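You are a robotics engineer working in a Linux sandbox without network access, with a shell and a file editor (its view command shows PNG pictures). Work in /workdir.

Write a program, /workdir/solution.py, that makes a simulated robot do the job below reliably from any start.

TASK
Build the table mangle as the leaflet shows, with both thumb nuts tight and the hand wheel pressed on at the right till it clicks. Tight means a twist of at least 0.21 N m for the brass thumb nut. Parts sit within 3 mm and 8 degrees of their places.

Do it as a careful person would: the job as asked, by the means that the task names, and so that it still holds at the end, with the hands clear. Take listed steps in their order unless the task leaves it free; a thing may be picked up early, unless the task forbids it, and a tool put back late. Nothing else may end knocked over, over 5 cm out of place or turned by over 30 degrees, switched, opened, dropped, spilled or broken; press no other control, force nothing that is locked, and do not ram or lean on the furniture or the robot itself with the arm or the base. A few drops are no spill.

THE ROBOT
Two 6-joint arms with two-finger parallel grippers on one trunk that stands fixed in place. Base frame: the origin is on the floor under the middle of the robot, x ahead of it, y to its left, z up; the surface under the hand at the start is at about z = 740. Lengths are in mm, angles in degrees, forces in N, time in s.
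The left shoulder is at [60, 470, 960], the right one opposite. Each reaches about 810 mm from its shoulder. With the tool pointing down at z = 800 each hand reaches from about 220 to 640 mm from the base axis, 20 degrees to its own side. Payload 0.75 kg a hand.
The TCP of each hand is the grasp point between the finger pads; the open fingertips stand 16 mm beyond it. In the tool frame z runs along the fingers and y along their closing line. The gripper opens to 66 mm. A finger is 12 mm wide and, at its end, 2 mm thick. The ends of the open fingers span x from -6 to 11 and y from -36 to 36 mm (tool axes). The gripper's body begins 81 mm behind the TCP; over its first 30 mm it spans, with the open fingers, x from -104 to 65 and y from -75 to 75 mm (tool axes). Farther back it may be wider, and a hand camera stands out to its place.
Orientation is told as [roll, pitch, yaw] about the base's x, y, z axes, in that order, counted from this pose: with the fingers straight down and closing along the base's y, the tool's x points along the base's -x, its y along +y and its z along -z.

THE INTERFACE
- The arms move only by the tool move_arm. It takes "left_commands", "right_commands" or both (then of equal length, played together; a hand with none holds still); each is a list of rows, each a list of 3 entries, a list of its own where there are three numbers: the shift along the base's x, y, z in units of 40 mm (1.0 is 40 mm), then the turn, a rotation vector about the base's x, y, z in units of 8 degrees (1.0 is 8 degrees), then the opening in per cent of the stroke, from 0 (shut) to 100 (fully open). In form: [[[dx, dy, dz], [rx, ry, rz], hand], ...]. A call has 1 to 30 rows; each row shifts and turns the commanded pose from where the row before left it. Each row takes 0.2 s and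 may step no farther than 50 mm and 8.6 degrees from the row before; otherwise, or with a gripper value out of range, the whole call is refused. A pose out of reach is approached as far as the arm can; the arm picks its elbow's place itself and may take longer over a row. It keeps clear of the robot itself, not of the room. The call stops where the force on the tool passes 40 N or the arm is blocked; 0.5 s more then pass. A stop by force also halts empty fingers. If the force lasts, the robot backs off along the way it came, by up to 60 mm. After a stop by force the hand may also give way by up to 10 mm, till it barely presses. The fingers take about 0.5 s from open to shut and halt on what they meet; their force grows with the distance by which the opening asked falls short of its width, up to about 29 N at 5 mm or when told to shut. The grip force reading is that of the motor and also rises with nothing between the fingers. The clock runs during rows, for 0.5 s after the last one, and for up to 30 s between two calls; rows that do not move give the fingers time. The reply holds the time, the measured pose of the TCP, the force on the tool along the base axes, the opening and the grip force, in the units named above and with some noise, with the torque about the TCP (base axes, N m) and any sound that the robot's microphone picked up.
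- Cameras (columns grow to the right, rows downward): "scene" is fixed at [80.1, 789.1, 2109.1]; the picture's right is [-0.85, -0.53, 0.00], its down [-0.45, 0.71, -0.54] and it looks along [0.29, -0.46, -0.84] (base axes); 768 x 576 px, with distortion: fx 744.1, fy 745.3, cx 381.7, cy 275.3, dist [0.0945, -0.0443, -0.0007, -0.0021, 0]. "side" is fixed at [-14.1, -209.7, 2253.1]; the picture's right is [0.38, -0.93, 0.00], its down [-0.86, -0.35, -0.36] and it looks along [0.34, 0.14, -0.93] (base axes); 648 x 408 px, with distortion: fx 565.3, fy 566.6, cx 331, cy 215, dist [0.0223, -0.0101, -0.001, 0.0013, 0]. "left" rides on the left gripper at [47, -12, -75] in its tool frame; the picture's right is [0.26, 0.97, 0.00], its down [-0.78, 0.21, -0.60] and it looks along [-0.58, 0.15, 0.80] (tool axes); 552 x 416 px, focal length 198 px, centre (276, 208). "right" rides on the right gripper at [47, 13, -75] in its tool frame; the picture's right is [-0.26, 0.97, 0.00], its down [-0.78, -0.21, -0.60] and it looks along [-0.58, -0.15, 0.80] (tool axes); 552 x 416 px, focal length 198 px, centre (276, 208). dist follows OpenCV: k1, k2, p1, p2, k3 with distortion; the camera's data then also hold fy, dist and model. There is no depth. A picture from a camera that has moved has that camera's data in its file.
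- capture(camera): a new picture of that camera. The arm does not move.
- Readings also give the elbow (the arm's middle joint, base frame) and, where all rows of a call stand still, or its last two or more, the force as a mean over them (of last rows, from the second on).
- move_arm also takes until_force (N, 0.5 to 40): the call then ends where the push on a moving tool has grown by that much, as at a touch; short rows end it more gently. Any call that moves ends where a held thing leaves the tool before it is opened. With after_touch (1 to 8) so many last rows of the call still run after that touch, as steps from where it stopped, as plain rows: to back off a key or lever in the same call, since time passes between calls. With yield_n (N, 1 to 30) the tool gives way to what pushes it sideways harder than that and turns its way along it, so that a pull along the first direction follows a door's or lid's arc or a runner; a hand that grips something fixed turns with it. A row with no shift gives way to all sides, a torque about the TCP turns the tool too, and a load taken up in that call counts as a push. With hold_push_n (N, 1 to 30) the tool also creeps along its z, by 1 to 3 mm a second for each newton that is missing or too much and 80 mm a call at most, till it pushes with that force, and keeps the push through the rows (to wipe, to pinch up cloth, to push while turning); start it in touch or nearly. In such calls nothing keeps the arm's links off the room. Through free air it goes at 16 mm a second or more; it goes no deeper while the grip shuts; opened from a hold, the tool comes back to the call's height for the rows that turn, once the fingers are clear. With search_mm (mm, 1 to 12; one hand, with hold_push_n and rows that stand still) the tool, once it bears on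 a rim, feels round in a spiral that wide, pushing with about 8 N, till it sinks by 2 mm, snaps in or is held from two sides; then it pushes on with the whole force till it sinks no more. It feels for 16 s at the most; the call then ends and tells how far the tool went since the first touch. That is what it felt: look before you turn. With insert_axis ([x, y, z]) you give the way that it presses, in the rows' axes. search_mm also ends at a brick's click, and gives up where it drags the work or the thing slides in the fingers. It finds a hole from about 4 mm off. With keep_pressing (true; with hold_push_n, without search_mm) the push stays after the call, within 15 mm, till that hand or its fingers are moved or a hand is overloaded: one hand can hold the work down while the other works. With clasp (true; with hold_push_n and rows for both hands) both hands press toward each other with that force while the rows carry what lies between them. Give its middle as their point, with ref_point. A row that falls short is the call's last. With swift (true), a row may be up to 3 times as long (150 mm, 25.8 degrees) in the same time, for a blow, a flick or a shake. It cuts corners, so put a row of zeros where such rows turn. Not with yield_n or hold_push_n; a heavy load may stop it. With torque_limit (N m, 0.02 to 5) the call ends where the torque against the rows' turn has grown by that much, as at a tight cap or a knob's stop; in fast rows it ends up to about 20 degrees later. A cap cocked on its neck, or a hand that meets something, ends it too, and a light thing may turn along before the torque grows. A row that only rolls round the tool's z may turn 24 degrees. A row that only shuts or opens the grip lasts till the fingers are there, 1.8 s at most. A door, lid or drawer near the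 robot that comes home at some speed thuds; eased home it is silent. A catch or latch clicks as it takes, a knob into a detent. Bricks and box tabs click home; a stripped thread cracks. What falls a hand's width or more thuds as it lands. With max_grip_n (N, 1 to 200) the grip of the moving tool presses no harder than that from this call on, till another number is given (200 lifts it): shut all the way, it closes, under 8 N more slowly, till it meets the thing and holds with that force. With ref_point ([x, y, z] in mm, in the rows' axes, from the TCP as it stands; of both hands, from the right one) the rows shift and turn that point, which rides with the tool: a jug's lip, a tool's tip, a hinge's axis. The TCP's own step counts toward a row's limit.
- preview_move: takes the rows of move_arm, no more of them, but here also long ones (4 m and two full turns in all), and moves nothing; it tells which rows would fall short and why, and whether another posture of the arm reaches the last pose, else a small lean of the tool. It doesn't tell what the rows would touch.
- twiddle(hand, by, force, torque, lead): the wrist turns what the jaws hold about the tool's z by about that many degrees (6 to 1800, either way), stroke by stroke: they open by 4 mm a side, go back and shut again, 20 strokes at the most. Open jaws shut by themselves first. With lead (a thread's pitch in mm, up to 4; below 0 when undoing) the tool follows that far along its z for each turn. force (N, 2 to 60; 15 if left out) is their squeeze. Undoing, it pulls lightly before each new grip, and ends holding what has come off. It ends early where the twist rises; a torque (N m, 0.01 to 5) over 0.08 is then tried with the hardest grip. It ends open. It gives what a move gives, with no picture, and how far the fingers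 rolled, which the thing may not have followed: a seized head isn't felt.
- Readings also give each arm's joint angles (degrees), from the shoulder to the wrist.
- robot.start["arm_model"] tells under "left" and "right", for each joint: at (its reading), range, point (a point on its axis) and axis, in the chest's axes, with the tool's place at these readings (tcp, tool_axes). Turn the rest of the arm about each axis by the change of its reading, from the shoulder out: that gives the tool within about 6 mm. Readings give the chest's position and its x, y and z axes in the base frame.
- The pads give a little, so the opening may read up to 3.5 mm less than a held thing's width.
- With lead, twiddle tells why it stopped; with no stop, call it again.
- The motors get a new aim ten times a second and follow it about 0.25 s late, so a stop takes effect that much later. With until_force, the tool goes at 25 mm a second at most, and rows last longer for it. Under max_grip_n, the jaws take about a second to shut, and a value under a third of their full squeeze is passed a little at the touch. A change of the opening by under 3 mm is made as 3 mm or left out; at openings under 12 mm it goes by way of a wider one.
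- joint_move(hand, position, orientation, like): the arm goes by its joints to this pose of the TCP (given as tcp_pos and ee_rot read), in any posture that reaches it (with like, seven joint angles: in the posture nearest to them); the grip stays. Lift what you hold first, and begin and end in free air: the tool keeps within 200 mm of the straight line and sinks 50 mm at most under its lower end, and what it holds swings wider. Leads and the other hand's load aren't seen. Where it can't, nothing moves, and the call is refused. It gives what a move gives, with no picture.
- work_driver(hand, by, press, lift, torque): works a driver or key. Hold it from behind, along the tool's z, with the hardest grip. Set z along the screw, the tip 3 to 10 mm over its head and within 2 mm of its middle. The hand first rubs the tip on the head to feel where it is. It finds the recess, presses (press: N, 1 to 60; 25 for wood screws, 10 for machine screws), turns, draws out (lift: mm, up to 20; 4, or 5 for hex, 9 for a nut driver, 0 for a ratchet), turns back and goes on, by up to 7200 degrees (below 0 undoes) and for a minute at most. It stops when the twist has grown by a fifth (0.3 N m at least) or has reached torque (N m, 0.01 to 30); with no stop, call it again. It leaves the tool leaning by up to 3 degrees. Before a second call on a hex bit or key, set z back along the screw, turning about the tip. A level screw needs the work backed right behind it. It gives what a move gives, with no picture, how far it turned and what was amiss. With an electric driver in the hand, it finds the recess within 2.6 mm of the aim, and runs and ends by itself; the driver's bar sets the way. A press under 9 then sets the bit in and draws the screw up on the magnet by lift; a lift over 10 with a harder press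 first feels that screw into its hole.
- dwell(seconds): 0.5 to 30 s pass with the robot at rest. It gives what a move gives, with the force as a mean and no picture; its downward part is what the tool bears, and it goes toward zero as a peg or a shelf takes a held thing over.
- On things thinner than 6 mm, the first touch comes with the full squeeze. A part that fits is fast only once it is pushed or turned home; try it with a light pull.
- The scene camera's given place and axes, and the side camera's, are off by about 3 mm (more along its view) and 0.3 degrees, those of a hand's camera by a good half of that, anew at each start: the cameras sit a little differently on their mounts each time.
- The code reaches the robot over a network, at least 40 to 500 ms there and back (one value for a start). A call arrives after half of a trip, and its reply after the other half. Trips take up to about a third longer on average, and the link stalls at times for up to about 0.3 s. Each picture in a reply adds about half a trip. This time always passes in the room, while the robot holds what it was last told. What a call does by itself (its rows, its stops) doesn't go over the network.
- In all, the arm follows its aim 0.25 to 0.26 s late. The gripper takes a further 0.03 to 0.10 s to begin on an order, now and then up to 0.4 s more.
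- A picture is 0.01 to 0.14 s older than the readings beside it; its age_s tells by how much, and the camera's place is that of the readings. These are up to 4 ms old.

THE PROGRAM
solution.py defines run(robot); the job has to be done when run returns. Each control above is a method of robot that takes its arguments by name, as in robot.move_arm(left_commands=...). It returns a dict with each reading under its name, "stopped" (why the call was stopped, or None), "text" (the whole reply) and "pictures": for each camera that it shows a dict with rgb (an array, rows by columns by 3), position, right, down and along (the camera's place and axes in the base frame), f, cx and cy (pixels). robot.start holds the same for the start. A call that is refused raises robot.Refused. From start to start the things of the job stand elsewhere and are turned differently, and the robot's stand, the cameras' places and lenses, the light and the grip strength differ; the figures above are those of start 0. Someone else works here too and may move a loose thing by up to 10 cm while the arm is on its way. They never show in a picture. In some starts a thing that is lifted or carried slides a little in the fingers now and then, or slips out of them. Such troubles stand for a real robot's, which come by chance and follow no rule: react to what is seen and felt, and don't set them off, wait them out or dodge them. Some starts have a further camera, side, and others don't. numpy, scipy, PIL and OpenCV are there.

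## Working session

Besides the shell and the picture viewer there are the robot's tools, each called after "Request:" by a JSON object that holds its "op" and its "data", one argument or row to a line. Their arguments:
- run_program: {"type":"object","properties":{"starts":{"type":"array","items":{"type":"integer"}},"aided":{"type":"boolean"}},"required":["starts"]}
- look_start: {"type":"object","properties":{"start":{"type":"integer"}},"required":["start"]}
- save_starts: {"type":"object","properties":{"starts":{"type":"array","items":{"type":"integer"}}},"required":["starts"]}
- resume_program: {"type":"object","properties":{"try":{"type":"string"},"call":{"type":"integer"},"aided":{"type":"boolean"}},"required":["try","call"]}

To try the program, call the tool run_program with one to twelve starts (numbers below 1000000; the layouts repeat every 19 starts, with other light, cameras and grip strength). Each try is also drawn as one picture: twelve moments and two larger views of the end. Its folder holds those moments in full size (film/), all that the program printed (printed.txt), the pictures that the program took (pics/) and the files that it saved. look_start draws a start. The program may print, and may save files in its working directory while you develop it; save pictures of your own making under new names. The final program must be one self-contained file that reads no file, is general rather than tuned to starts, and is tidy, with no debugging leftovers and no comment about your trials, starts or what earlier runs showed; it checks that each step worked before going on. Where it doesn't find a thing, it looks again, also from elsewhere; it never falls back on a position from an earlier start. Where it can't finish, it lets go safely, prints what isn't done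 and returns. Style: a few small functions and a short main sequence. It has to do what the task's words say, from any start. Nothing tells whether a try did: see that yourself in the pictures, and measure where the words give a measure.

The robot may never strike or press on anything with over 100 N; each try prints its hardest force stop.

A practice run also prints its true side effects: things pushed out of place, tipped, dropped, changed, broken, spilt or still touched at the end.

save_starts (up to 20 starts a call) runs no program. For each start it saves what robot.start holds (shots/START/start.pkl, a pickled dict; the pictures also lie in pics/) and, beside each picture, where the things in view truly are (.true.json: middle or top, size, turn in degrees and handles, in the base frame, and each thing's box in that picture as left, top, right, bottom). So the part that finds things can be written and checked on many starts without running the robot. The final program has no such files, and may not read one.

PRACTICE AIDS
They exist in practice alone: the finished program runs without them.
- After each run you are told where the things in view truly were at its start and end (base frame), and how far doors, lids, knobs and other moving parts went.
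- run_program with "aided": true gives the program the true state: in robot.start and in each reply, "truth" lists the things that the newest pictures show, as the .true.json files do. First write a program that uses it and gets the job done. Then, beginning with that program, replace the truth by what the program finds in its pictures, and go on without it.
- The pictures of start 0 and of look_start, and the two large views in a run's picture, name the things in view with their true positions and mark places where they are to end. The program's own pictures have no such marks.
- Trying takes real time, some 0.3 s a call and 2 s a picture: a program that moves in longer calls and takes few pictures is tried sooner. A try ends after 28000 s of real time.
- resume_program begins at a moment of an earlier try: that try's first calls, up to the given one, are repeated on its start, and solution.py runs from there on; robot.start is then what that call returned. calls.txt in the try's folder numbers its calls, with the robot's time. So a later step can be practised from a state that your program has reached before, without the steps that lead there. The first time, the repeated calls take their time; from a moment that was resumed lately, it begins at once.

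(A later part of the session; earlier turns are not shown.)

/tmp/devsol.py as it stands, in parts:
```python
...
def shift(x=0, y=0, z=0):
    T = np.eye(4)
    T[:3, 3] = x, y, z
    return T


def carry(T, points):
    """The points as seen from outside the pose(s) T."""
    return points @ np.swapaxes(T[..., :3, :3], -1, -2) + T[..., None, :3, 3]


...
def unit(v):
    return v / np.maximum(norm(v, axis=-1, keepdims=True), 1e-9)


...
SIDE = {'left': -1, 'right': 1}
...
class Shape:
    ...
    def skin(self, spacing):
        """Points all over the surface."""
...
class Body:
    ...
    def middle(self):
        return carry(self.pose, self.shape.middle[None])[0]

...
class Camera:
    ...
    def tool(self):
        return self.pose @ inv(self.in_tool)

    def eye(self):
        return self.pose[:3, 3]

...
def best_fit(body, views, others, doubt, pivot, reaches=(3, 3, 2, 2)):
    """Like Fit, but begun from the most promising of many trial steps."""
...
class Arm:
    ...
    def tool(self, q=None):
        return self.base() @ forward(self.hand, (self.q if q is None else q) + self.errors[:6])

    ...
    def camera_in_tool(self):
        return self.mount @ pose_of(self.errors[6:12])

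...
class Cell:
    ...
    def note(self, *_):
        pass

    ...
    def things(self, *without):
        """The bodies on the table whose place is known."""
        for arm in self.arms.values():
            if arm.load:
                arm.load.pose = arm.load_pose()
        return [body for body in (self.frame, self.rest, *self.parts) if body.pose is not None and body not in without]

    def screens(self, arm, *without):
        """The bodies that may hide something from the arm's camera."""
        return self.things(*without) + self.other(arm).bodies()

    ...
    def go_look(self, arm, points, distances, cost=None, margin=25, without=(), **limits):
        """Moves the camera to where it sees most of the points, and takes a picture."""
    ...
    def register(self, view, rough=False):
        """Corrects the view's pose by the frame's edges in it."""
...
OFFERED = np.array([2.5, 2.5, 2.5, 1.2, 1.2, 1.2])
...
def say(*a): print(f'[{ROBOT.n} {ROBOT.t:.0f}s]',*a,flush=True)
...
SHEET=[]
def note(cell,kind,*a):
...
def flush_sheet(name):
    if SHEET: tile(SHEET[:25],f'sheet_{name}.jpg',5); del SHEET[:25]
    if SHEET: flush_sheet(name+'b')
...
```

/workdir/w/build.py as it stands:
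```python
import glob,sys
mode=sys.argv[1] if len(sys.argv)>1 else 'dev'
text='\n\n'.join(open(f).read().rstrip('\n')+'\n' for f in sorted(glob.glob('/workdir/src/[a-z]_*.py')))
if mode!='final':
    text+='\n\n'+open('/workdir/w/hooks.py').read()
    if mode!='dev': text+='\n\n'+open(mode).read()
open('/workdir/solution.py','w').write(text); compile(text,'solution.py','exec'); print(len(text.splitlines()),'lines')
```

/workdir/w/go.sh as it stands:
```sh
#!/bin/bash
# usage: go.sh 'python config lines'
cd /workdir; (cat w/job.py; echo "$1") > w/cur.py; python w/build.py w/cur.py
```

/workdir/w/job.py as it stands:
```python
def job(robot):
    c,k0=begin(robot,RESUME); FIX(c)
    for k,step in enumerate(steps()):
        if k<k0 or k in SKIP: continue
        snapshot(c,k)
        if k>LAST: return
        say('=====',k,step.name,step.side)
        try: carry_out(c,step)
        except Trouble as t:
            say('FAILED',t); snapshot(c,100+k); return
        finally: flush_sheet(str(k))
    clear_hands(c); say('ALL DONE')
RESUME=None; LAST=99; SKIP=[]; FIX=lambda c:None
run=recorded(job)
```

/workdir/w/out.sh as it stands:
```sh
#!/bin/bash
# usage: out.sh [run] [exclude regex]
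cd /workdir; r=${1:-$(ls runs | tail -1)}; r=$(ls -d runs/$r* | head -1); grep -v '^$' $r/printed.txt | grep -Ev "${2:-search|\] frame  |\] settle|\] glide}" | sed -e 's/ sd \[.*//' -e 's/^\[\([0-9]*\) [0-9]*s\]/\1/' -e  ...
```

View /workdir/runs/057_start83/sheet_x.jpg

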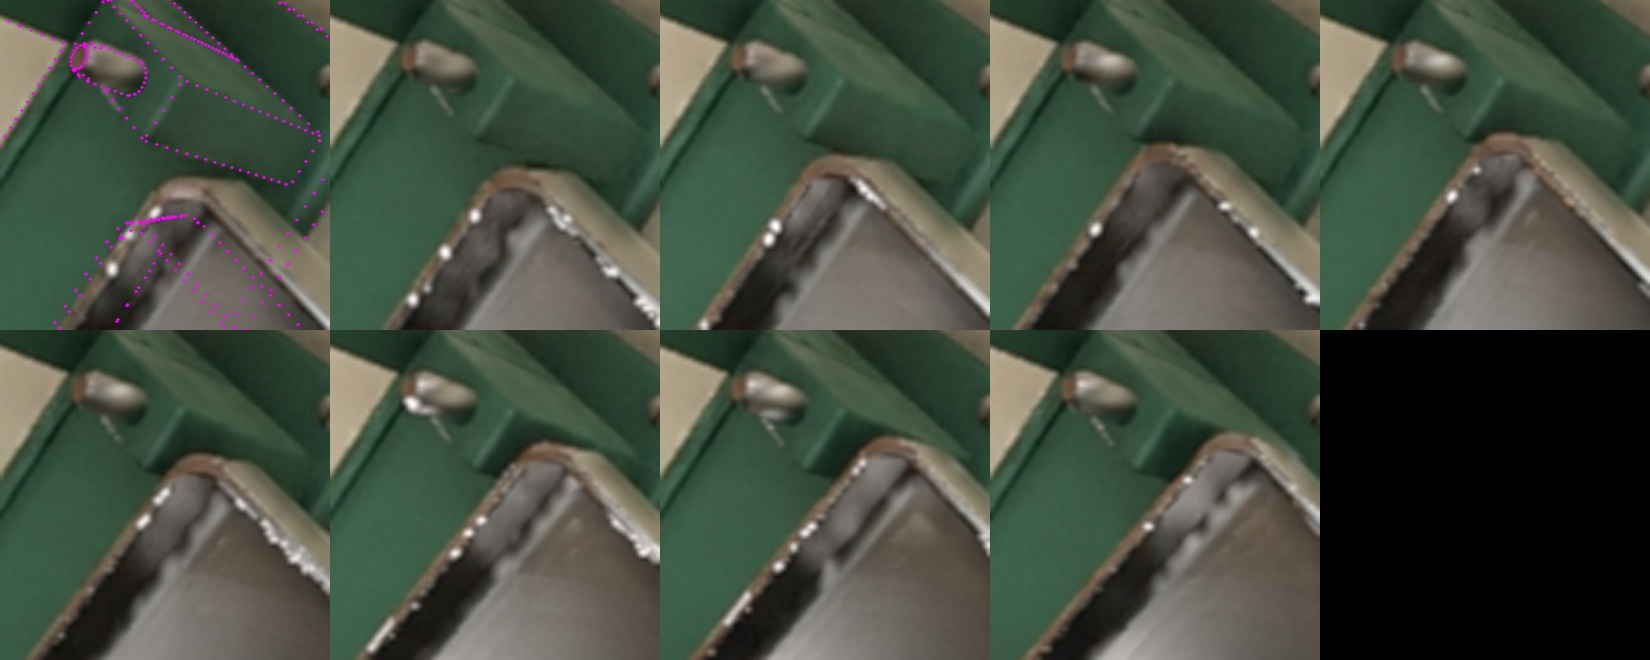

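```bash
cd /workdir && cat > /tmp/cfg.py <<'E'
RESUME='/workdir/runs/054_start83/snap_0.pkl'; LAST=0
def sight_from_aside(cell,arm):
    part,other=arm.load,cell.other(arm); cell.things(); P=carry(part.pose,part.shape.skin(8)); out=[]
    end=P[(P[:,1]-part.middle()[1])*SIDE[other.hand]>0.6*part.shape.radius]
    for pts,d in [(P,(160,240))]*3+[(end,(110,190))]*5:
        def cost(q): return abs(unit((other.tool(q)@other.camera_in_tool())[:,:3,3]-pts.mean(0))[:,1])
        try: v=cell.go_look(other,pts,d,cost,without=[part])
        except Trouble as t: print(t); continue
        cell.register(v); cell.things(); t=[t for t in ROBOT.truth if 'pan' in t['name']][0]
        out.append((v.__dict__,part.pose,t,arm.q,arm.drift))
        for doubt in (OFFERED,np.array([1.5,6,1.5,.7,.7,.7])):
            f=best_fit(part,[v],cell.screens(other,part),doubt,shift(*part.middle()))
            say('try',v.eye()-pts.mean(0),round(f.score,2),f.met,'was',part.middle()-t['centre'],'now',f.body.middle()-t['centre'])
        cell.note('x',part,v,f)
    pickle.dump(out,open('aside.pkl','wb')); del SHEET[:-8]; flush_sheet('x'); raise KeyError
E
w/go.sh "$(cat /tmp/cfg.py)"; grep -n 'SIDE =' src/*.py
```

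```text
2254 lines
src/b_kin.py:3:SIDE = {'left': -1, 'right': 1}
```

Request:
{"op": "resume_program", "data": {
  "try": "054_start83",
  "call": 91,
  "aided": true
}}

```text
start 83: the program ran to its end; ended at 262 s after 57 calls; force stops 0; side effects: mangle pan is still touched; picture: runs/058_start83/film.png
truly, at the start (base frame, mm): drip pan middle [434.0, -296.0, 752.0], turned -84.0 degrees; wooden bearing middle [392.0, 286.0, 753.0], turned -94.0 degrees; pressure block middle [454.0, 86.0, 754.0], turned -107.0 degrees; rubber buffer middle [368.0, -106.0, 752.0], turned -67.0 degrees; wooden bearing middle [412.0, 210.0, 753.0], turned -108.0 degrees; pressure block middle [444.0, -14.0, 754.0], turned -116.0 degrees; rubber buffer middle [429.0, -107.0, 752.0], turned -113.0 degrees; grey roller middle [782.0, 300.0, 768.0], turned 159.0 degrees; cream roller middle [708.0, 343.0, 768.0], turned -21.0 degrees; top bar middle [540.0, 311.0, 753.0], turned -122.0 degrees; feed board middle [393.0, 459.0, 746.0], turned -85.0 degrees; brass thumb nut middle [532.0, -160.0, 748.0], turned -64.0 degrees; brass thumb nut middle [606.0, -300.0, 748.0], turned -74.0 degrees; hand wheel middle [633.0, -205.0, 757.0], turned -66.0 degrees
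truly, at the end (base frame, mm): drip pan middle [484.0, 97.0, 800.0], turned -90.0 degrees; wooden bearing middle [392.0, 286.0, 753.0], turned -94.0 degrees; pressure block middle [454.0, 86.0, 754.0], turned -107.0 degrees; rubber buffer middle [368.0, -106.0, 752.0], turned -67.0 degrees; wooden bearing middle [412.0, 210.0, 753.0], turned -108.0 degrees; pressure block middle [444.0, -14.0, 754.0], turned -116.0 degrees; rubber buffer middle [429.0, -107.0, 752.0], turned -113.0 degrees; grey roller middle [782.0, 300.0, 768.0], turned 159.0 degrees; cream roller middle [708.0, 343.0, 768.0], turned -21.0 degrees; top bar middle [540.0, 311.0, 753.0], turned -122.0 degrees; feed board middle [393.0, 459.0, 746.0], turned -85.0 degrees; brass thumb nut middle [532.0, -160.0, 748.0], turned -64.0 degrees; brass thumb nut middle [606.0, -300.0, 748.0], turned -74.0 degrees; hand wheel middle [633.0, -205.0, 757.0], turned -66.0 degrees; roller rest middle [747.0, 328.0, 748.0], turned -111.0 degrees
```

```bash
cd /workdir && w/out.sh 058 | grep -E 'put|aside|try |held|loose|no '
```

```text
100 loose drip pan right 0.57 391 [-0.8 1.2 -0.1 0.1 -0.2 0.4]
102 loose drip pan right 0.50 289 [ 0.3 -0.3 0.2 0.1 0. -0.5]
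105 held drip pan right 0.53 265 [ 0. -0.3 -0.1 0.2 -0.1 0.5]
107 held drip pan right 0.63 224 [-0. -0. 0. 0. 0.1 0.1]
115 held drip pan right 0.44 158 [ 0.1 0. 0.1 -0.1 0.3 0. ]
121 loose drip pan left 0.63 181 [-1.3 -0.7 -1.6 -0.1 0.8 0.8]
123 loose drip pan left 0.43 109 [-0.5 -0.5 -0.9 -0.2 0.6 0.6]
126 held drip pan left 0.40 47 [-0. -0.5 0.2 -0.7 -0.2 0.5]
137 held drip pan left 0.58 42 [-0. 0. 0.1 -0.6 -0.3 0. ]
137 put:l c2.7 w1 t18 az-21^ L15 z20
140 held drip pan left 0.47 34 [-0. 0.3 0. -0.2 -0. 0.4]
no place for the right camera to look from
148 try [-141. -108.1 149.9] 0.57 173 was [ 0.7 3.5 -2.2] now [ 1.8 3.3 -2.3]
148 try [-141. -108.1 149.9] 0.59 177 was [ 0.7 3.5 -2.2] now [ 1.7 3.3 -2.3]
no place for the right camera to look from
no place for the right camera to look from
no place for the right camera to look from
no place for the right camera to look from
no place for the right camera to look from
no place for the right camera to look from
 sight_from_aside(cell, arm)
 File "solution.py", line 2254, in sight_from_aside
 pickle.dump(out,open('aside.pkl','wb')); del SHEET[:-8]; flush_sheet('x'); raise KeyError
```

View /workdir/runs/058_start83/sheet_x.jpg

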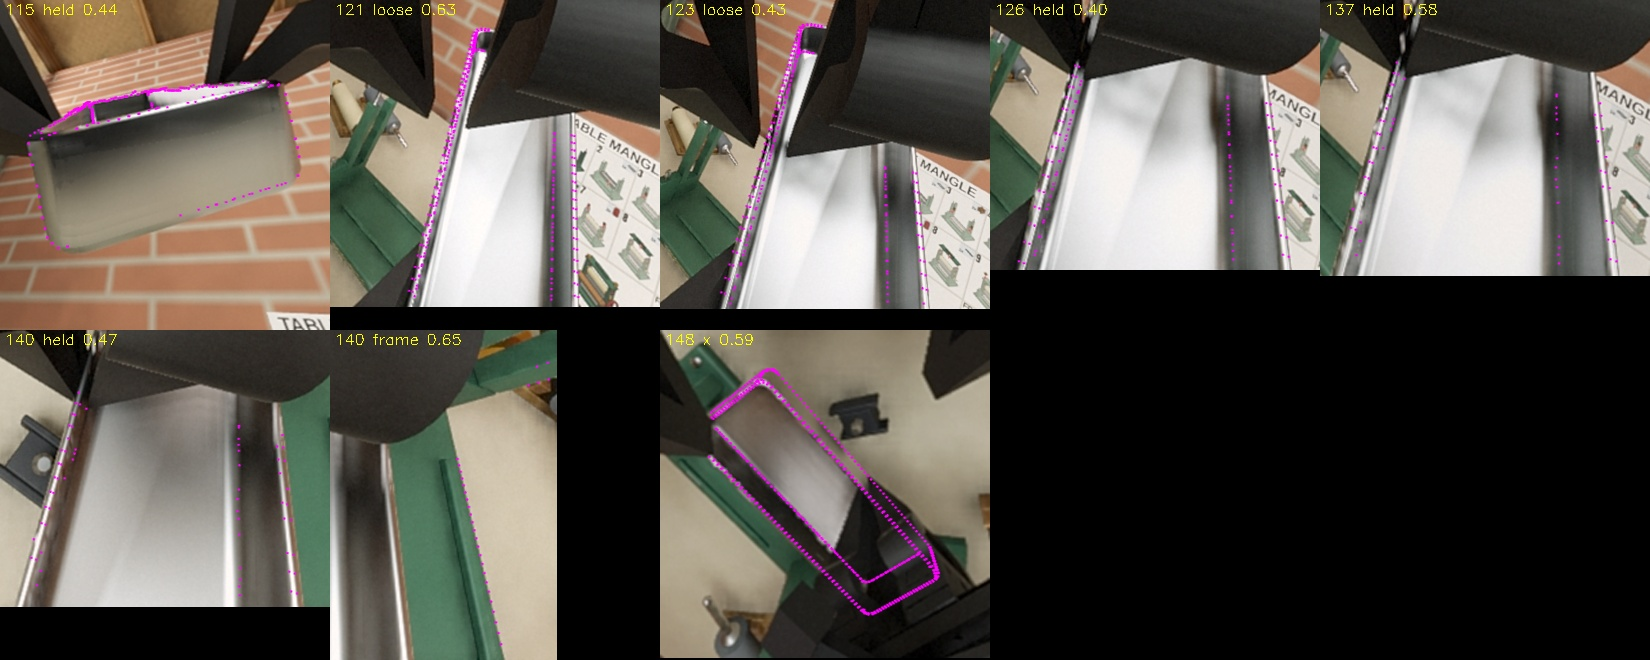

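```bash
cd /workdir; ls; ls runs | tail -20; wc -l src/*.py; cat src/k_hand.py
```

```text
__pycache__
dev0.py
pics
runs
shots
solution.py
src
start0
w
051_start62
052_start63
052_start72
053_start72
054_start76
054_start77
054_start78
054_start79
054_start80
054_start81
054_start83
054_start84
054_start85
054_start86
054_start87
054_start88
055_start83
056_start83
057_start83
058_start83
    76 src/a_geo.py
    71 src/b_kin.py
   121 src/c_shape.py
    64 src/d_models.py
   296 src/e_vision.py
   175 src/f_arm.py
   128 src/g_parts.py
   246 src/h_cell.py
   202 src/i_plan.py
   161 src/j_find.py
   362 src/k_hand.py
    98 src/l_fasten.py
    63 src/l_rest.py
    53 src/m_job.py
  2116 total
# ---------------------------------------------------------------- taking and placing

# How far a part may be off, in the tool's axes: as the pads shut on it, while it stays put, and when it slides.
PINCHED, HELD = np.array([0.25, 0.7, 0.25, 1, 0.3, 1]), np.array([0.15, 0.2, 0.15, 0.4, 0.3, 0.4])
SLIPPED = np.array([3, 0.4, 3, 1, 7, 1])
OFFERED = np.array([2.5, 2.5, 2.5, 1.2, 1.2, 1.2])
PADS = shift(PAD, 0, 6)


def sight_loose(cell, arm, part, first):
    """Corrects the pose of a part that is about to be taken; returns how it has moved."""
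    view, giver, before = cell.look(arm), cell.holder(part), part.pose
    screens, pivot = cell.screens(arm, part), shift(*part.middle())
    if not first:
        fit = Fit(part, [view], screens, (OFFERED if giver else LYING) / 2, pivot)
    elif giver:
        fit = best_fit(part, [view], screens, OFFERED, pivot)
    else:
        fit = fit_lying(part, part.pose, [view], screens, ROUGHLY_LYING)
    cell.note('loose', part, view, fit)
    if fit.score < 0.45 * part.clearness or norm(fit.body.middle() - part.middle()) > 8:
        if not giver:
            part.lose()
        raise Trouble(f'the {part.name} was not where it had been')
    part.pose = fit.pose
    return part.pose @ inv(before)


def retrace(part, view, screens):
    part.tracing = Body(trace(view, part, screens), part.in_tool)


def sight_pinched(cell, arm):
    """Measures how the shut fingers have lined the part up, and keeps its looks for later pictures."""
    part, view = arm.load, cell.look(arm)
    screens = cell.screens(arm, part)
    fit = Fit(part, [view], screens, PINCHED, view.tool() @ PADS)
    cell.note('held', part, view, fit)
    part.pose, part.in_tool = fit.pose, inv(view.tool()) @ fit.pose
    retrace(part, view, screens)


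def find_swung(part, view, screens):
    """Looks for a held part that may have swung round between the pads; returns whether it was found."""
    pivot = view.tool() @ PADS
    bodies = [Body(part.shape, pivot @ turn(Y, a) @ inv(pivot) @ part.pose) for a in range(-60, 61, 15)]
    fit = max((best_fit(body, [view], screens, 1.3 * SLIPPED, pivot) for body in bodies), key=lambda fit: fit.score * fit.met)
    if found := fit.score > 0.5 * part.clearness and fit.met > len(part.tracing.shape.points) / 2:
        part.pose, part.in_tool = fit.pose, inv(view.tool()) @ fit.pose
        retrace(part, view, screens)
    return found


def sight_held(cell, arm, at_frame=False):
    """Measures how the part has moved in the hand and, at the frame, where the hand truly is.

    Returns False if the part is not to be seen where it should be."""
    part, view, found = arm.load, cell.look(arm), True
    screens, traced = cell.screens(arm, part), Body(part.tracing.shape, view.tool() @ part.tracing.pose)
    if view.shows(carry(traced.pose, traced.shape.points), screens).sum() > 0.6 * len(traced.shape.points):
        fit = cautious_fit(traced, [view], screens, HELD, SLIPPED, view.tool() @ PADS, (3, 2, 1.5, 1.5))
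        cell.note('held', part, view, fit)
        if fit.score > 0.25 * part.clearness:
            moved = PADS @ pose_of(fit.step) @ inv(PADS)
            part.in_tool, part.tracing.pose = moved @ part.in_tool, moved @ part.tracing.pose
        else:
            found = find_swung(part, view, screens)
    if at_frame:
        before = view.pose
        cell.note('frame', cell.frame, view, cell.register(view))
        arm.drift = view.pose @ inv(before) @ arm.drift
    return found


def sight_from_aside(cell, arm):
    """Has the other hand's camera measure where the load is, against the frame."""
    part, other = arm.load, cell.other(arm)
    cell.things()
    with contextlib.suppress(NoWay):
        view = cell.go_look(other, carry(part.pose, part.shape.skin(15)), (160, 240))
        cell.note('frame', cell.frame, view, cell.register(view))
        fit = best_fit(part, [view], cell.screens(other, part), OFFERED, shift(*part.middle()))
        cell.note('aside', part, view, fit)
        if fit.score > 0.5 * part.clearness:
            part.in_tool = inv(arm.tool()) @ fit.pose
    cell.park(other)


def grasp(cell, part, move):
    """Goes to the part, looks at it again and shuts the fingers on it."""
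    arm, goal, part.pose = move.arm, move.way[-1] @ move.grip, move.way[-1]
    arm.set_fingers(move.width + WIDE)
    cell.travel(arm, arm.joints(goal @ shift(z=-BACK_OFF), move.bend))
    seen = sight_loose(cell, arm, part, True) @ goal
    if norm(step_between(goal, seen)) > 9:
        raise Trouble(f'the {part.name} lies otherwise than was thought')
    cell.note('settle', arm.settle(seen @ shift(z=-BACK_OFF), ROUGH))
    arm.glide(seen @ shift(z=-4))
    cell.note('glide', step_between(arm.tool(), seen @ shift(z=-4)))
    seen = sight_loose(cell, arm, part, False) @ seen
    cell.note('settle', arm.settle(seen))
    arm.set_fingers(0, max_grip_n=part.squeeze)
    cell.note('width', arm.width, move.width, arm.reply[arm.hand + '_grip_force'], step_between(arm.tool(), seen))
    if not -4 < arm.width - move.width < 3:
        arm.set_fingers(move.width + WIDE)
        arm.glide(arm.tool() @ shift(z=-BACK_OFF))
        raise Trouble(f'the fingers missed the {part.name}')
    if giver := cell.holder(part):
        in_giver, giver.load = inv(giver.tool()) @ part.pose, None
        giver.read(arm.reply)
        part.pose = giver.tool() @ in_giver
    arm.load, part.in_tool, part.held_width = part, inv(arm.tool()) @ part.pose, move.width
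    part.in_tool[1, 3] -= (part.in_tool @ move.grip)[1, 3]
    sight_pinched(cell, arm)


def let_go(cell, arm, spare):
    """Opens the fingers and draws the hand back along them."""
    cell.things()
    part, arm.load = arm.load, None
    arm.drive([arm.q])
    arm.set_fingers(part.held_width + spare)
    arm.glide(arm.tool() @ shift(z=-BACK_OFF))


def take(cell, part, move):
    cell.park(cell.other(move.arm))
    grasp(cell, part, move)
    move.arm.glide(shift(z=30) @ move.arm.tool())
    sight_held(cell, move.arm)


def hand_over(cell, part, move):
    giver, taker = move.arm, move.taker.arm
    cell.park(taker)
    cell.travel(giver, giver.joints(move.way[-1] @ move.grip, move.bend))
    giver.settle(move.way[-1] @ move.grip, ROUGH)
    sight_held(cell, giver)
    width = part.held_width
    grasp(cell, part, move.taker._replace(way=[giver.load_pose()]))
    giver.set_fingers(width + WIDE)
    giver.glide(giver.tool() @ shift(z=-BACK_OFF))
    cell.park(giver)
    sight_held(cell, taker)


def lay(cell, part, move):
    arm = move.arm
    cell.travel(arm, arm.joints(move.way[0] @ move.grip, move.bend))
    sight_held(cell, arm)
    goal = move.way[-1] @ inv(part.in_tool)
    arm.glide(shift(z=6) @ goal)
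    arm.glide(shift(z=-4) @ goal, 4)
    cell.note('lay', step_between(goal, arm.tool()))
    let_go(cell, arm, WIDE)
    part.pose = move.way[-1]


def fetch(cell, part, ways):
    """Gets the part into a hand that can put it in; returns that move."""
    for _ in range(10):
        for lost in [lost for lost in cell.parts if lost.pose is None]:
            find_again(cell, lost)
        if part.shape in ROLLERS:
            bring_near(cell, part)
        move = route(cell, part, ways)[0]
        cell.note('move', move)
        if move.kind == 'put':
            return move
        {'take': take, 'pass': hand_over, 'lay': lay}[move.kind](cell, part, move)
    raise Trouble(f'no good grip on the {part.name}')


def misfit(part, pose, goal, axis):
    """How far a corner of the part at the pose is off the goal at most, across the axis and along it."""
    off = carry(pose, part.shape.corners) - carry(goal, part.shape.corners)
    return norm(np.cross(off, axis), axis=1).max(), abs(off @ axis).max()


def approach(cell, arm, near, gate, axis):
    """Brings the load to the gate in small steps, so that the joints stay wound the same way.

    Returns the shift by which the arm has to be led to get there."""
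    part, lead = arm.load, np.eye(4)
    for gain, tolerance in zip((0.7, 0.4, 0.3, 0.2), np.array([0.6, 0.8, 1, 1.3]) * part.play):
        arm.glide(lead @ near @ inv(part.in_tool))
        for share in (0.4, 0.7, 1):
            arm.drive([arm.joints(lead @ stepped(near, share * step_between(near, gate)) @ inv(part.in_tool))])
        pose = arm.load_pose()
        cell.note('approach', step_between(gate, pose), lead[:3, 3])
        if misfit(part, pose, gate, axis)[0] < tolerance or arm.strain(arm.q) > MOST_STRAIN:
            break
        lead = shift(*np.clip(gain * (gate - pose)[:3, 3], -3, 3)) @ lead
    return lead


def nudge(cell, arm, axis, hardest):
    """Stops steering and only pushes along the axis, ever harder; returns whether the hand got on."""
    start = arm.tool()
    for push in np.arange(1.5, hardest, 2.5):
        arm.drive([arm.joints(shift(*axis) @ arm.tool())], push=push * axis)
        cell.note('nudge', push, step_between(start, arm.tool()), arm.force)
        if (arm.tool() - start)[:3, 3] @ axis > 2:
            return True
    arm.drive([arm.q])
    return False


def slide(cell, arm, start, end):
    """Steps the load along a line till it is at the end or stuck; returns how far it still has to go."""
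    free, back = arm.force, step_between(end, start)
    length, axis = norm(back[:3]), -unit(back[:3])
    aim = left = (end - arm.load_pose())[:3, 3] @ axis
    while left > 0.7:
        if left - aim < (3 if (free - arm.force) @ axis > 4 else 14):
            aim = min(aim, left + 2) - (min(8, left - 10) if 12 < left < length - 11 else 2)
            arm.drive([arm.joints(stepped(end, back * aim / length) @ inv(arm.load.in_tool))])
        elif nudge(cell, arm, axis, 15 if 3 < left < length - 20 else 7 * (arm.load.play < 2)):
            off = (end - arm.load_pose())[:3, 3]
            aim = off @ axis
            end = shift(*aim * axis - off) @ end
        else:
            break
        left = (end - arm.load_pose())[:3, 3] @ axis
        cell.note('slide', round(left, 1), round(aim, 1), step_between(end, arm.load_pose()), arm.force - free)
    return left


def slide_in(cell, arm, gate, end):
    """Returns whether the load got to the end; for a bearing it will do to be well within its slot."""
    left = slide(cell, arm, gate, end)
    if arm.load.shape is BEARING and left < (gate - end)[2, 3] - 25:
        end = shift(z=left) @ end
    elif left > 3.5:
        return False
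    sight_held(cell, arm, at_frame=True)
    cell.note('misfit', np.array(misfit(arm.load, arm.load_pose(), end, unit((end - gate)[:3, 3]))))
    return max(misfit(arm.load, arm.load_pose(), end, unit((end - gate)[:3, 3]))) < 6


def pushing(arm, force):
    """A level force with that component; what the waist cannot give of it comes from stretching the arm."""
    out = (arm.tool()[:3, 3] - shoulder(arm.hand)) * [1, 1, 0]
    excess = abs(np.cross(out, force)[2]) / 1000 / MOST_WAIST_TORQUE
    return force if excess < 1 else (force + out * (excess - 1) * (force @ force) / (out @ force)) / excess


def press_on(cell, arm, gate, end):
    """Steps the load on, pushing ever harder where it is held up; returns whether it snapped in."""
    part, axis = arm.load, unit(end[:3, 3] - gate[:3, 3])
    arm.heard, depth, aim, push = '', 0, 0, 0
    for _ in range(90):
        aim = (depth if push else max(aim, depth)) + 1.3
        try:
            arm.drive([arm.joints(shift(*aim * axis) @ gate @ inv(part.in_tool))], push=pushing(arm, push * axis))
        except Stopped:
            push = min(push, 15)
        off = (arm.load_pose() - gate)[:3, 3]
        cell.note('press', push, round(aim, 1), off, arm.force, arm.heard)
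        if arm.heard or depth < 12 and (push > 7 or norm(np.cross(off, axis)) > 3.5):
            break
        if off @ axis < aim - (0.9 if push else 2.5):
            push = push + 1.5 if push < 37 else 15
        depth = max(depth, off @ axis)
    arm.drive([arm.q])
    return 'snap' in arm.heard


def withdraw(cell, arm, to, axis):
    """Draws the load back along the axis, as far as the pose; returns whether it came free."""
    pose = arm.load_pose()
    depth = (pose - to)[:3, 3] @ axis
    return depth < 1 or slide(cell, arm, shift(*20 * axis) @ pose, shift(*-depth * axis) @ pose) < 10


def check_grip(cell, part, move):
    found = sight_held(cell, move.arm, at_frame=True)
    if not found or norm(step_between(move.grip, inv(part.in_tool)) / [7, 7, 7, 12, 12, 12]) > 1:
        raise Trouble(f'the {part.name} has shifted in the fingers')


def insert(cell, part, move):
    """Brings the part along its way; where it catches at the gate, it looks again and tries a little to the sides."""
    arm, (hover, gate, end) = move.arm, move.way
    axis = unit(end[:3, 3] - gate[:3, 3])
    near = stepped(gate, 11 * step_between(gate, hover) / norm(hover[:3, 3] - gate[:3, 3]))
    cell.travel(arm, arm.joints(hover @ move.grip, move.bend))
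    check_grip(cell, part, move)
    if part.shape is PAN:
        sight_from_aside(cell, arm)
    arm.settle(hover @ inv(part.in_tool), FINE if part.shape is PAN else ROUGH, point=part.in_tool)
    arm.glide(near @ inv(part.in_tool), 2.5)
    across = unit(np.cross(axis, arm.tool()[:3, :3] @ SIGHT_LINE + [0.01, 0.02, 0]))
    for k, (depth, side) in enumerate(((0, 0), (0, 0), (0, 0), (1.5, 0), (-1.5, 0), (0, 1.5), (0, -1.5), (3, 0), (-3, 0))):
        check_grip(cell, part, move)
        if k == 1 and part.shape.radius > 100:
            sight_from_aside(cell, arm)
        aside = shift(*depth * np.cross(axis, across) + side * across)
        aside = approach(cell, arm, aside @ near, aside @ gate, axis) @ aside
        with contextlib.suppress(Stopped):
            if (press_on if part.shape is WHEEL else slide_in)(cell, arm, aside @ gate, aside @ end):
                return
        cell.note('poke')
        if not withdraw(cell, arm, near, axis):
            return
    raise Trouble(f'the {part.name} does not go in')


def fit_seated(cell, view, part, seat):
    """Whether the view shows the part at the seat."""
    part.pose = min((seat @ T for T in part.turns), key=lambda T: norm(step_between(part.pose, T)[3:]))
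    cell.note('frame', cell.frame, view, cell.register(view))
    screens = cell.screens(cell.arms[view.hand], part)
    fit = Fit(part, [view], screens, np.array([1.5, 1.5, 2.5, 3, 3, 3]), shift(*part.middle()), (5, 3, 2, 2))
    cell.note('seat', part, view, fit)
    return fit.score > 0.4 * part.clearness and norm(fit.step[:3]) < 3.5 and norm(fit.step[3:]) < 8


def is_seated(cell, arm, part, seat):
    """Looks whether the part sits at the seat; if it does not seem so, again from elsewhere."""
    if fit_seated(cell, cell.look(arm), part, seat):
        return True
    points = carry(part.pose, part.shape.skin(5 + part.shape.radius / 10))
    views = (cell.go_look(arm, points, (130, 200), flattest=15, steepest=55) for _ in range(2))
    return any(fit_seated(cell, view, part, seat) for view in views)


def put_down(cell):
    """Lays what a hand holds on the table. That part has to be looked for anew, like one that has slipped out."""
    for arm in cell.arms.values():
        if part := arm.load:
            arm.set_fingers(0)
            if arm.width > max(part.held_width - 5, 1.2):
                ways = [(3 * any_side, [shift(z=30) @ place, place])
                        for any_side in (False, True) for place in free_places(cell, part, any_side)[:16]]
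                lay(cell, part, fetch(cell, part, ways))
            else:
                print(f'the {part.name} slipped out of the fingers')
                part.pose, arm.load = arm.load_pose(), None
            part.lose()


def mount(cell, part, ways, seat):
    """Puts the part in its seat; after any trouble on the way, it begins anew."""
    patience = 8
    while patience > 0:
        try:
            put_down(cell)
            move = fetch(cell, part, ways)
            insert(cell, part, move)
            let_go(cell, move.arm, NARROW)
            part.seated = is_seated(cell, move.arm, part, seat)
            if part.seated:
                return
            part.lose()
            raise Trouble(f'the {part.name} does not sit right')
        except Trouble as trouble:
            print(trouble)
            patience -= 3 if isinstance(trouble, Stopped) else 1
            if isinstance(trouble, NoWay) and part.pose is not None and not cell.holder(part):
                part.lose()
    raise Trouble(f'the {part.name} is not in its place')
```

```bash
cd /workdir; cat w/job.py; cat w/hooks.py; cat w/go.sh; cat w/build.py
```

```text
def job(robot):
    c,k0=begin(robot,RESUME); FIX(c)
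    for k,step in enumerate(steps()):
        if k<k0 or k in SKIP: continue
        snapshot(c,k)
        if k>LAST: return
        say('=====',k,step.name,step.side)
        try: carry_out(c,step)
        except Trouble as t:
            say('FAILED',t); snapshot(c,100+k); return
        finally: flush_sheet(str(k))
    clear_hands(c); say('ALL DONE')
RESUME=None; LAST=99; SKIP=[]; FIX=lambda c:None
run=recorded(job)
# ---- DEV HOOKS
import pickle,time,traceback,sys,os
np.set_printoptions(precision=1,suppress=True,linewidth=200,legacy='1.25')
_src=open('/workdir/w/P.py').read(); exec(_src[_src.index('def draw('):])
class Rec:
    def __init__(s,robot):
        s._r=robot; s.start=robot.start; s.Refused=robot.Refused; s.log=[('start',{},s.pack(robot.start))]; s.n=0; s.t=0; s.truth=robot.start.get('truth')
    def pack(s,r):
        r=dict(r)
        if r.get('pictures'): r['pictures']={k:{**p,'rgb':cv2.imencode('.png',p['rgb'],[cv2.IMWRITE_PNG_COMPRESSION,1])[1]} for k,p in r['pictures'].items() if k in SIDE}
        return r
    def __getattr__(s,name):
        def call(**kw):
            try: r=getattr(s._r,name)(**kw)
            except s.Refused as e: s.log.append((name,kw,{'refused':str(e)})); say('REFUSED',name,e,np.array(kw.get('like',0))); raise
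            s.n+=1; s.t=r.get('t',s.t); s.log.append((name,kw,s.pack(r)))
            if r.get('heard') or r.get('stopped'): say('EVENT',r.get('heard'),r.get('stopped'))
            if r.get('truth'): s.truth=r['truth']
            return r
        return call
def recorded(body):
    def run(robot):
        R=robot if type(robot).__name__=='Replay' else Rec(robot); globals()['ROBOT']=R; t=time.process_time()
        try: body(R)
        except Exception: traceback.print_exc(file=sys.stdout)
        print('cpu',round(time.process_time()-t),'calls',R.n)
        if R is not robot: [pickle.dump(R.log[i:i+350],open(f'log_{i//350:02d}.pkl','wb')) for i in range(0,len(R.log),350)]; pickle.dump(FITS,open('fits.pkl','wb')); print('\n'*3000)
    return run
def say(*a): print(f'[{ROBOT.n} {ROBOT.t:.0f}s]',*a,flush=True)
def desc(o):
    T=o.way[-1]@o.grip; q=o.arm.joints(np.array(o.way)@o.grip,o.bend)
    return f"{o.kind}:{o.arm.hand[0]} c{o.cost:.1f} w{o.width:.0f} t{np.degrees(np.arccos(-T[2,2])):.0f} az{np.degrees(np.arctan2(T[1,2],T[0,2])):.0f}{'v^'[int(T[2,0]>0)]} L{leeway(q).min():.0f} z{o.way[-1][2,3]-740:.0f}"+(' >'+desc(o.taker) if o.taker else '')
SHEET=[]
def note(cell,kind,*a):
    if kind=='search': say('search',a[0].name,[round(m,2) for m,_ in a[1][:4]],a[1] and round(a[1][0][1].score,2),a[1] and xyz(a[1][0][1].pose))
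    elif kind=='move': say(desc(a[0]))
    elif len(a)==3 and isinstance(a[2],Fit):
        body,view,fit=a; say(kind,getattr(body,'name',''),view.hand,f'{fit.score:.2f} {fit.met}',fit.step,'sd',np.sqrt(np.diag(inv(fit.weight))))
        b=body if kind=='frame' else fit.body
        try: SHEET.append(draw(view,[b],cell.things(body),size=330,pad=25,text=f'{ROBOT.n} {kind} {fit.score:.2f}'))
        except Exception as e: pass
    else: say(kind,*a)
Cell.note=note
def flush_sheet(name):
    if SHEET: tile(SHEET[:25],f'sheet_{name}.jpg',5); del SHEET[:25]
    if SHEET: flush_sheet(name+'b')
def snapshot(cell,k):
    names={id(p):i for i,p in enumerate(cell.parts)}
    arms={h:{**{n:v for n,v in a.__dict__.items() if n not in('robot','load','reply')},'load':names.get(id(a.load))} for h,a in cell.arms.items()}
    parts=[{n:v for n,v in p.__dict__.items() if n in('pose','in_tool','held_width','seated','last_seen','turns_done')}|{'tracing':p.tracing and (tuple(p.tracing.shape),p.tracing.pose)} for p in cell.parts]
    pickle.dump(dict(arms=arms,parts=parts,frame=cell.frame.pose,rest=cell.rest.pose,home=cell.rest_home,k=k,n=ROBOT.n,start=START,v=2),open(f'snap_{k}.pkl','wb')); say('== SNAP',k)
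def restore(path,robot=None):
    import types
    S=pickle.load(open(path,'rb')); c=Cell(types.SimpleNamespace(start=S['start'])); c.robot=robot; globals()['START']=S['start']
    if 'v' not in S: S['parts'][:2]=S['parts'][1::-1]
    for p,d in zip(c.parts,S['parts']):
        p.__dict__.update(d)
        if p.tracing: p.tracing=Body(Tracing(*p.tracing[0]),p.tracing[1])
    for h,a in c.arms.items():
        a.__dict__.update({n:v for n,v in S['arms'][h].items() if n not in('band','wound','wound_doubt')}); a.robot=robot; robot and a.read(robot.start); a.aim=S['arms'][h].get('aim',forward(h,a.q)); a.load=None if a.load is None else c.parts[a.load]
    c.frame.pose=c.table.pose=S['frame']; c.rest.pose=S['rest']; c.rest_home=S.get('home',S['rest']); c.unseen=[Body(LEAFLET_ZONE,c.frame.pose)]
    if robot: robot.n=S['n']
    return c,S['k']
def begin(robot,resume=None):
    if resume: return restore(resume,robot)
    globals()['START']={**{k:v for k,v in robot.start.items() if k!='pictures'},'pictures':{h:{**robot.start['pictures'][h],'rgb':None} for h in SIDE}}
    c=Cell(robot); c.find_frame(); say('frame',xyz(c.frame.pose),len(c.sightings),[a.errors for a in c.arms.values()]); del SHEET[:]
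    find_parts(c); return c,0
FITS=[]; _note=Cell.note; _look=Cell.look
def look2(cell,arm):
    v=_look(cell,arm); v.level=arm.table_tone; v.first_pose=v.pose; v.n=ROBOT.n; return v
def note2(cell,kind,*a):
    if len(a)==3 and isinstance(a[2],Fit):
        body,v,fit=a; arm=cell.arms[v.hand]
        FITS.append(dict(n=ROBOT.n,kind=kind,name=getattr(body,'name','frame'),part=cell.parts.index(body) if body in cell.parts else -1,before=body.pose,pose=fit.pose,score=fit.score,
            view={k:x for k,x in v.__dict__.items() if k not in('rgb','tones','shares')},poses=[p.pose for p in cell.parts],frame=cell.frame.pose,rest=cell.rest.pose,tool=arm.tool()))
    elif kind in('width','poke','misfit'): FITS.append(dict(n=ROBOT.n,kind=kind))
    _note(cell,kind,*a)
Cell.note=note2; Cell.look=look2
#!/bin/bash
# usage: go.sh 'python config lines'
cd /workdir; (cat w/job.py; echo "$1") > w/cur.py; python w/build.py w/cur.py
import glob,sys
mode=sys.argv[1] if len(sys.argv)>1 else 'dev'
text='\n\n'.join(open(f).read().rstrip('\n')+'\n' for f in sorted(glob.glob('/workdir/src/[a-z]_*.py')))
if mode!='final':
    text+='\n\n'+open('/workdir/w/hooks.py').read()
    if mode!='dev': text+='\n\n'+open(mode).read()
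open('/workdir/solution.py','w').write(text); compile(text,'solution.py','exec'); print(len(text.splitlines()),'lines')
```

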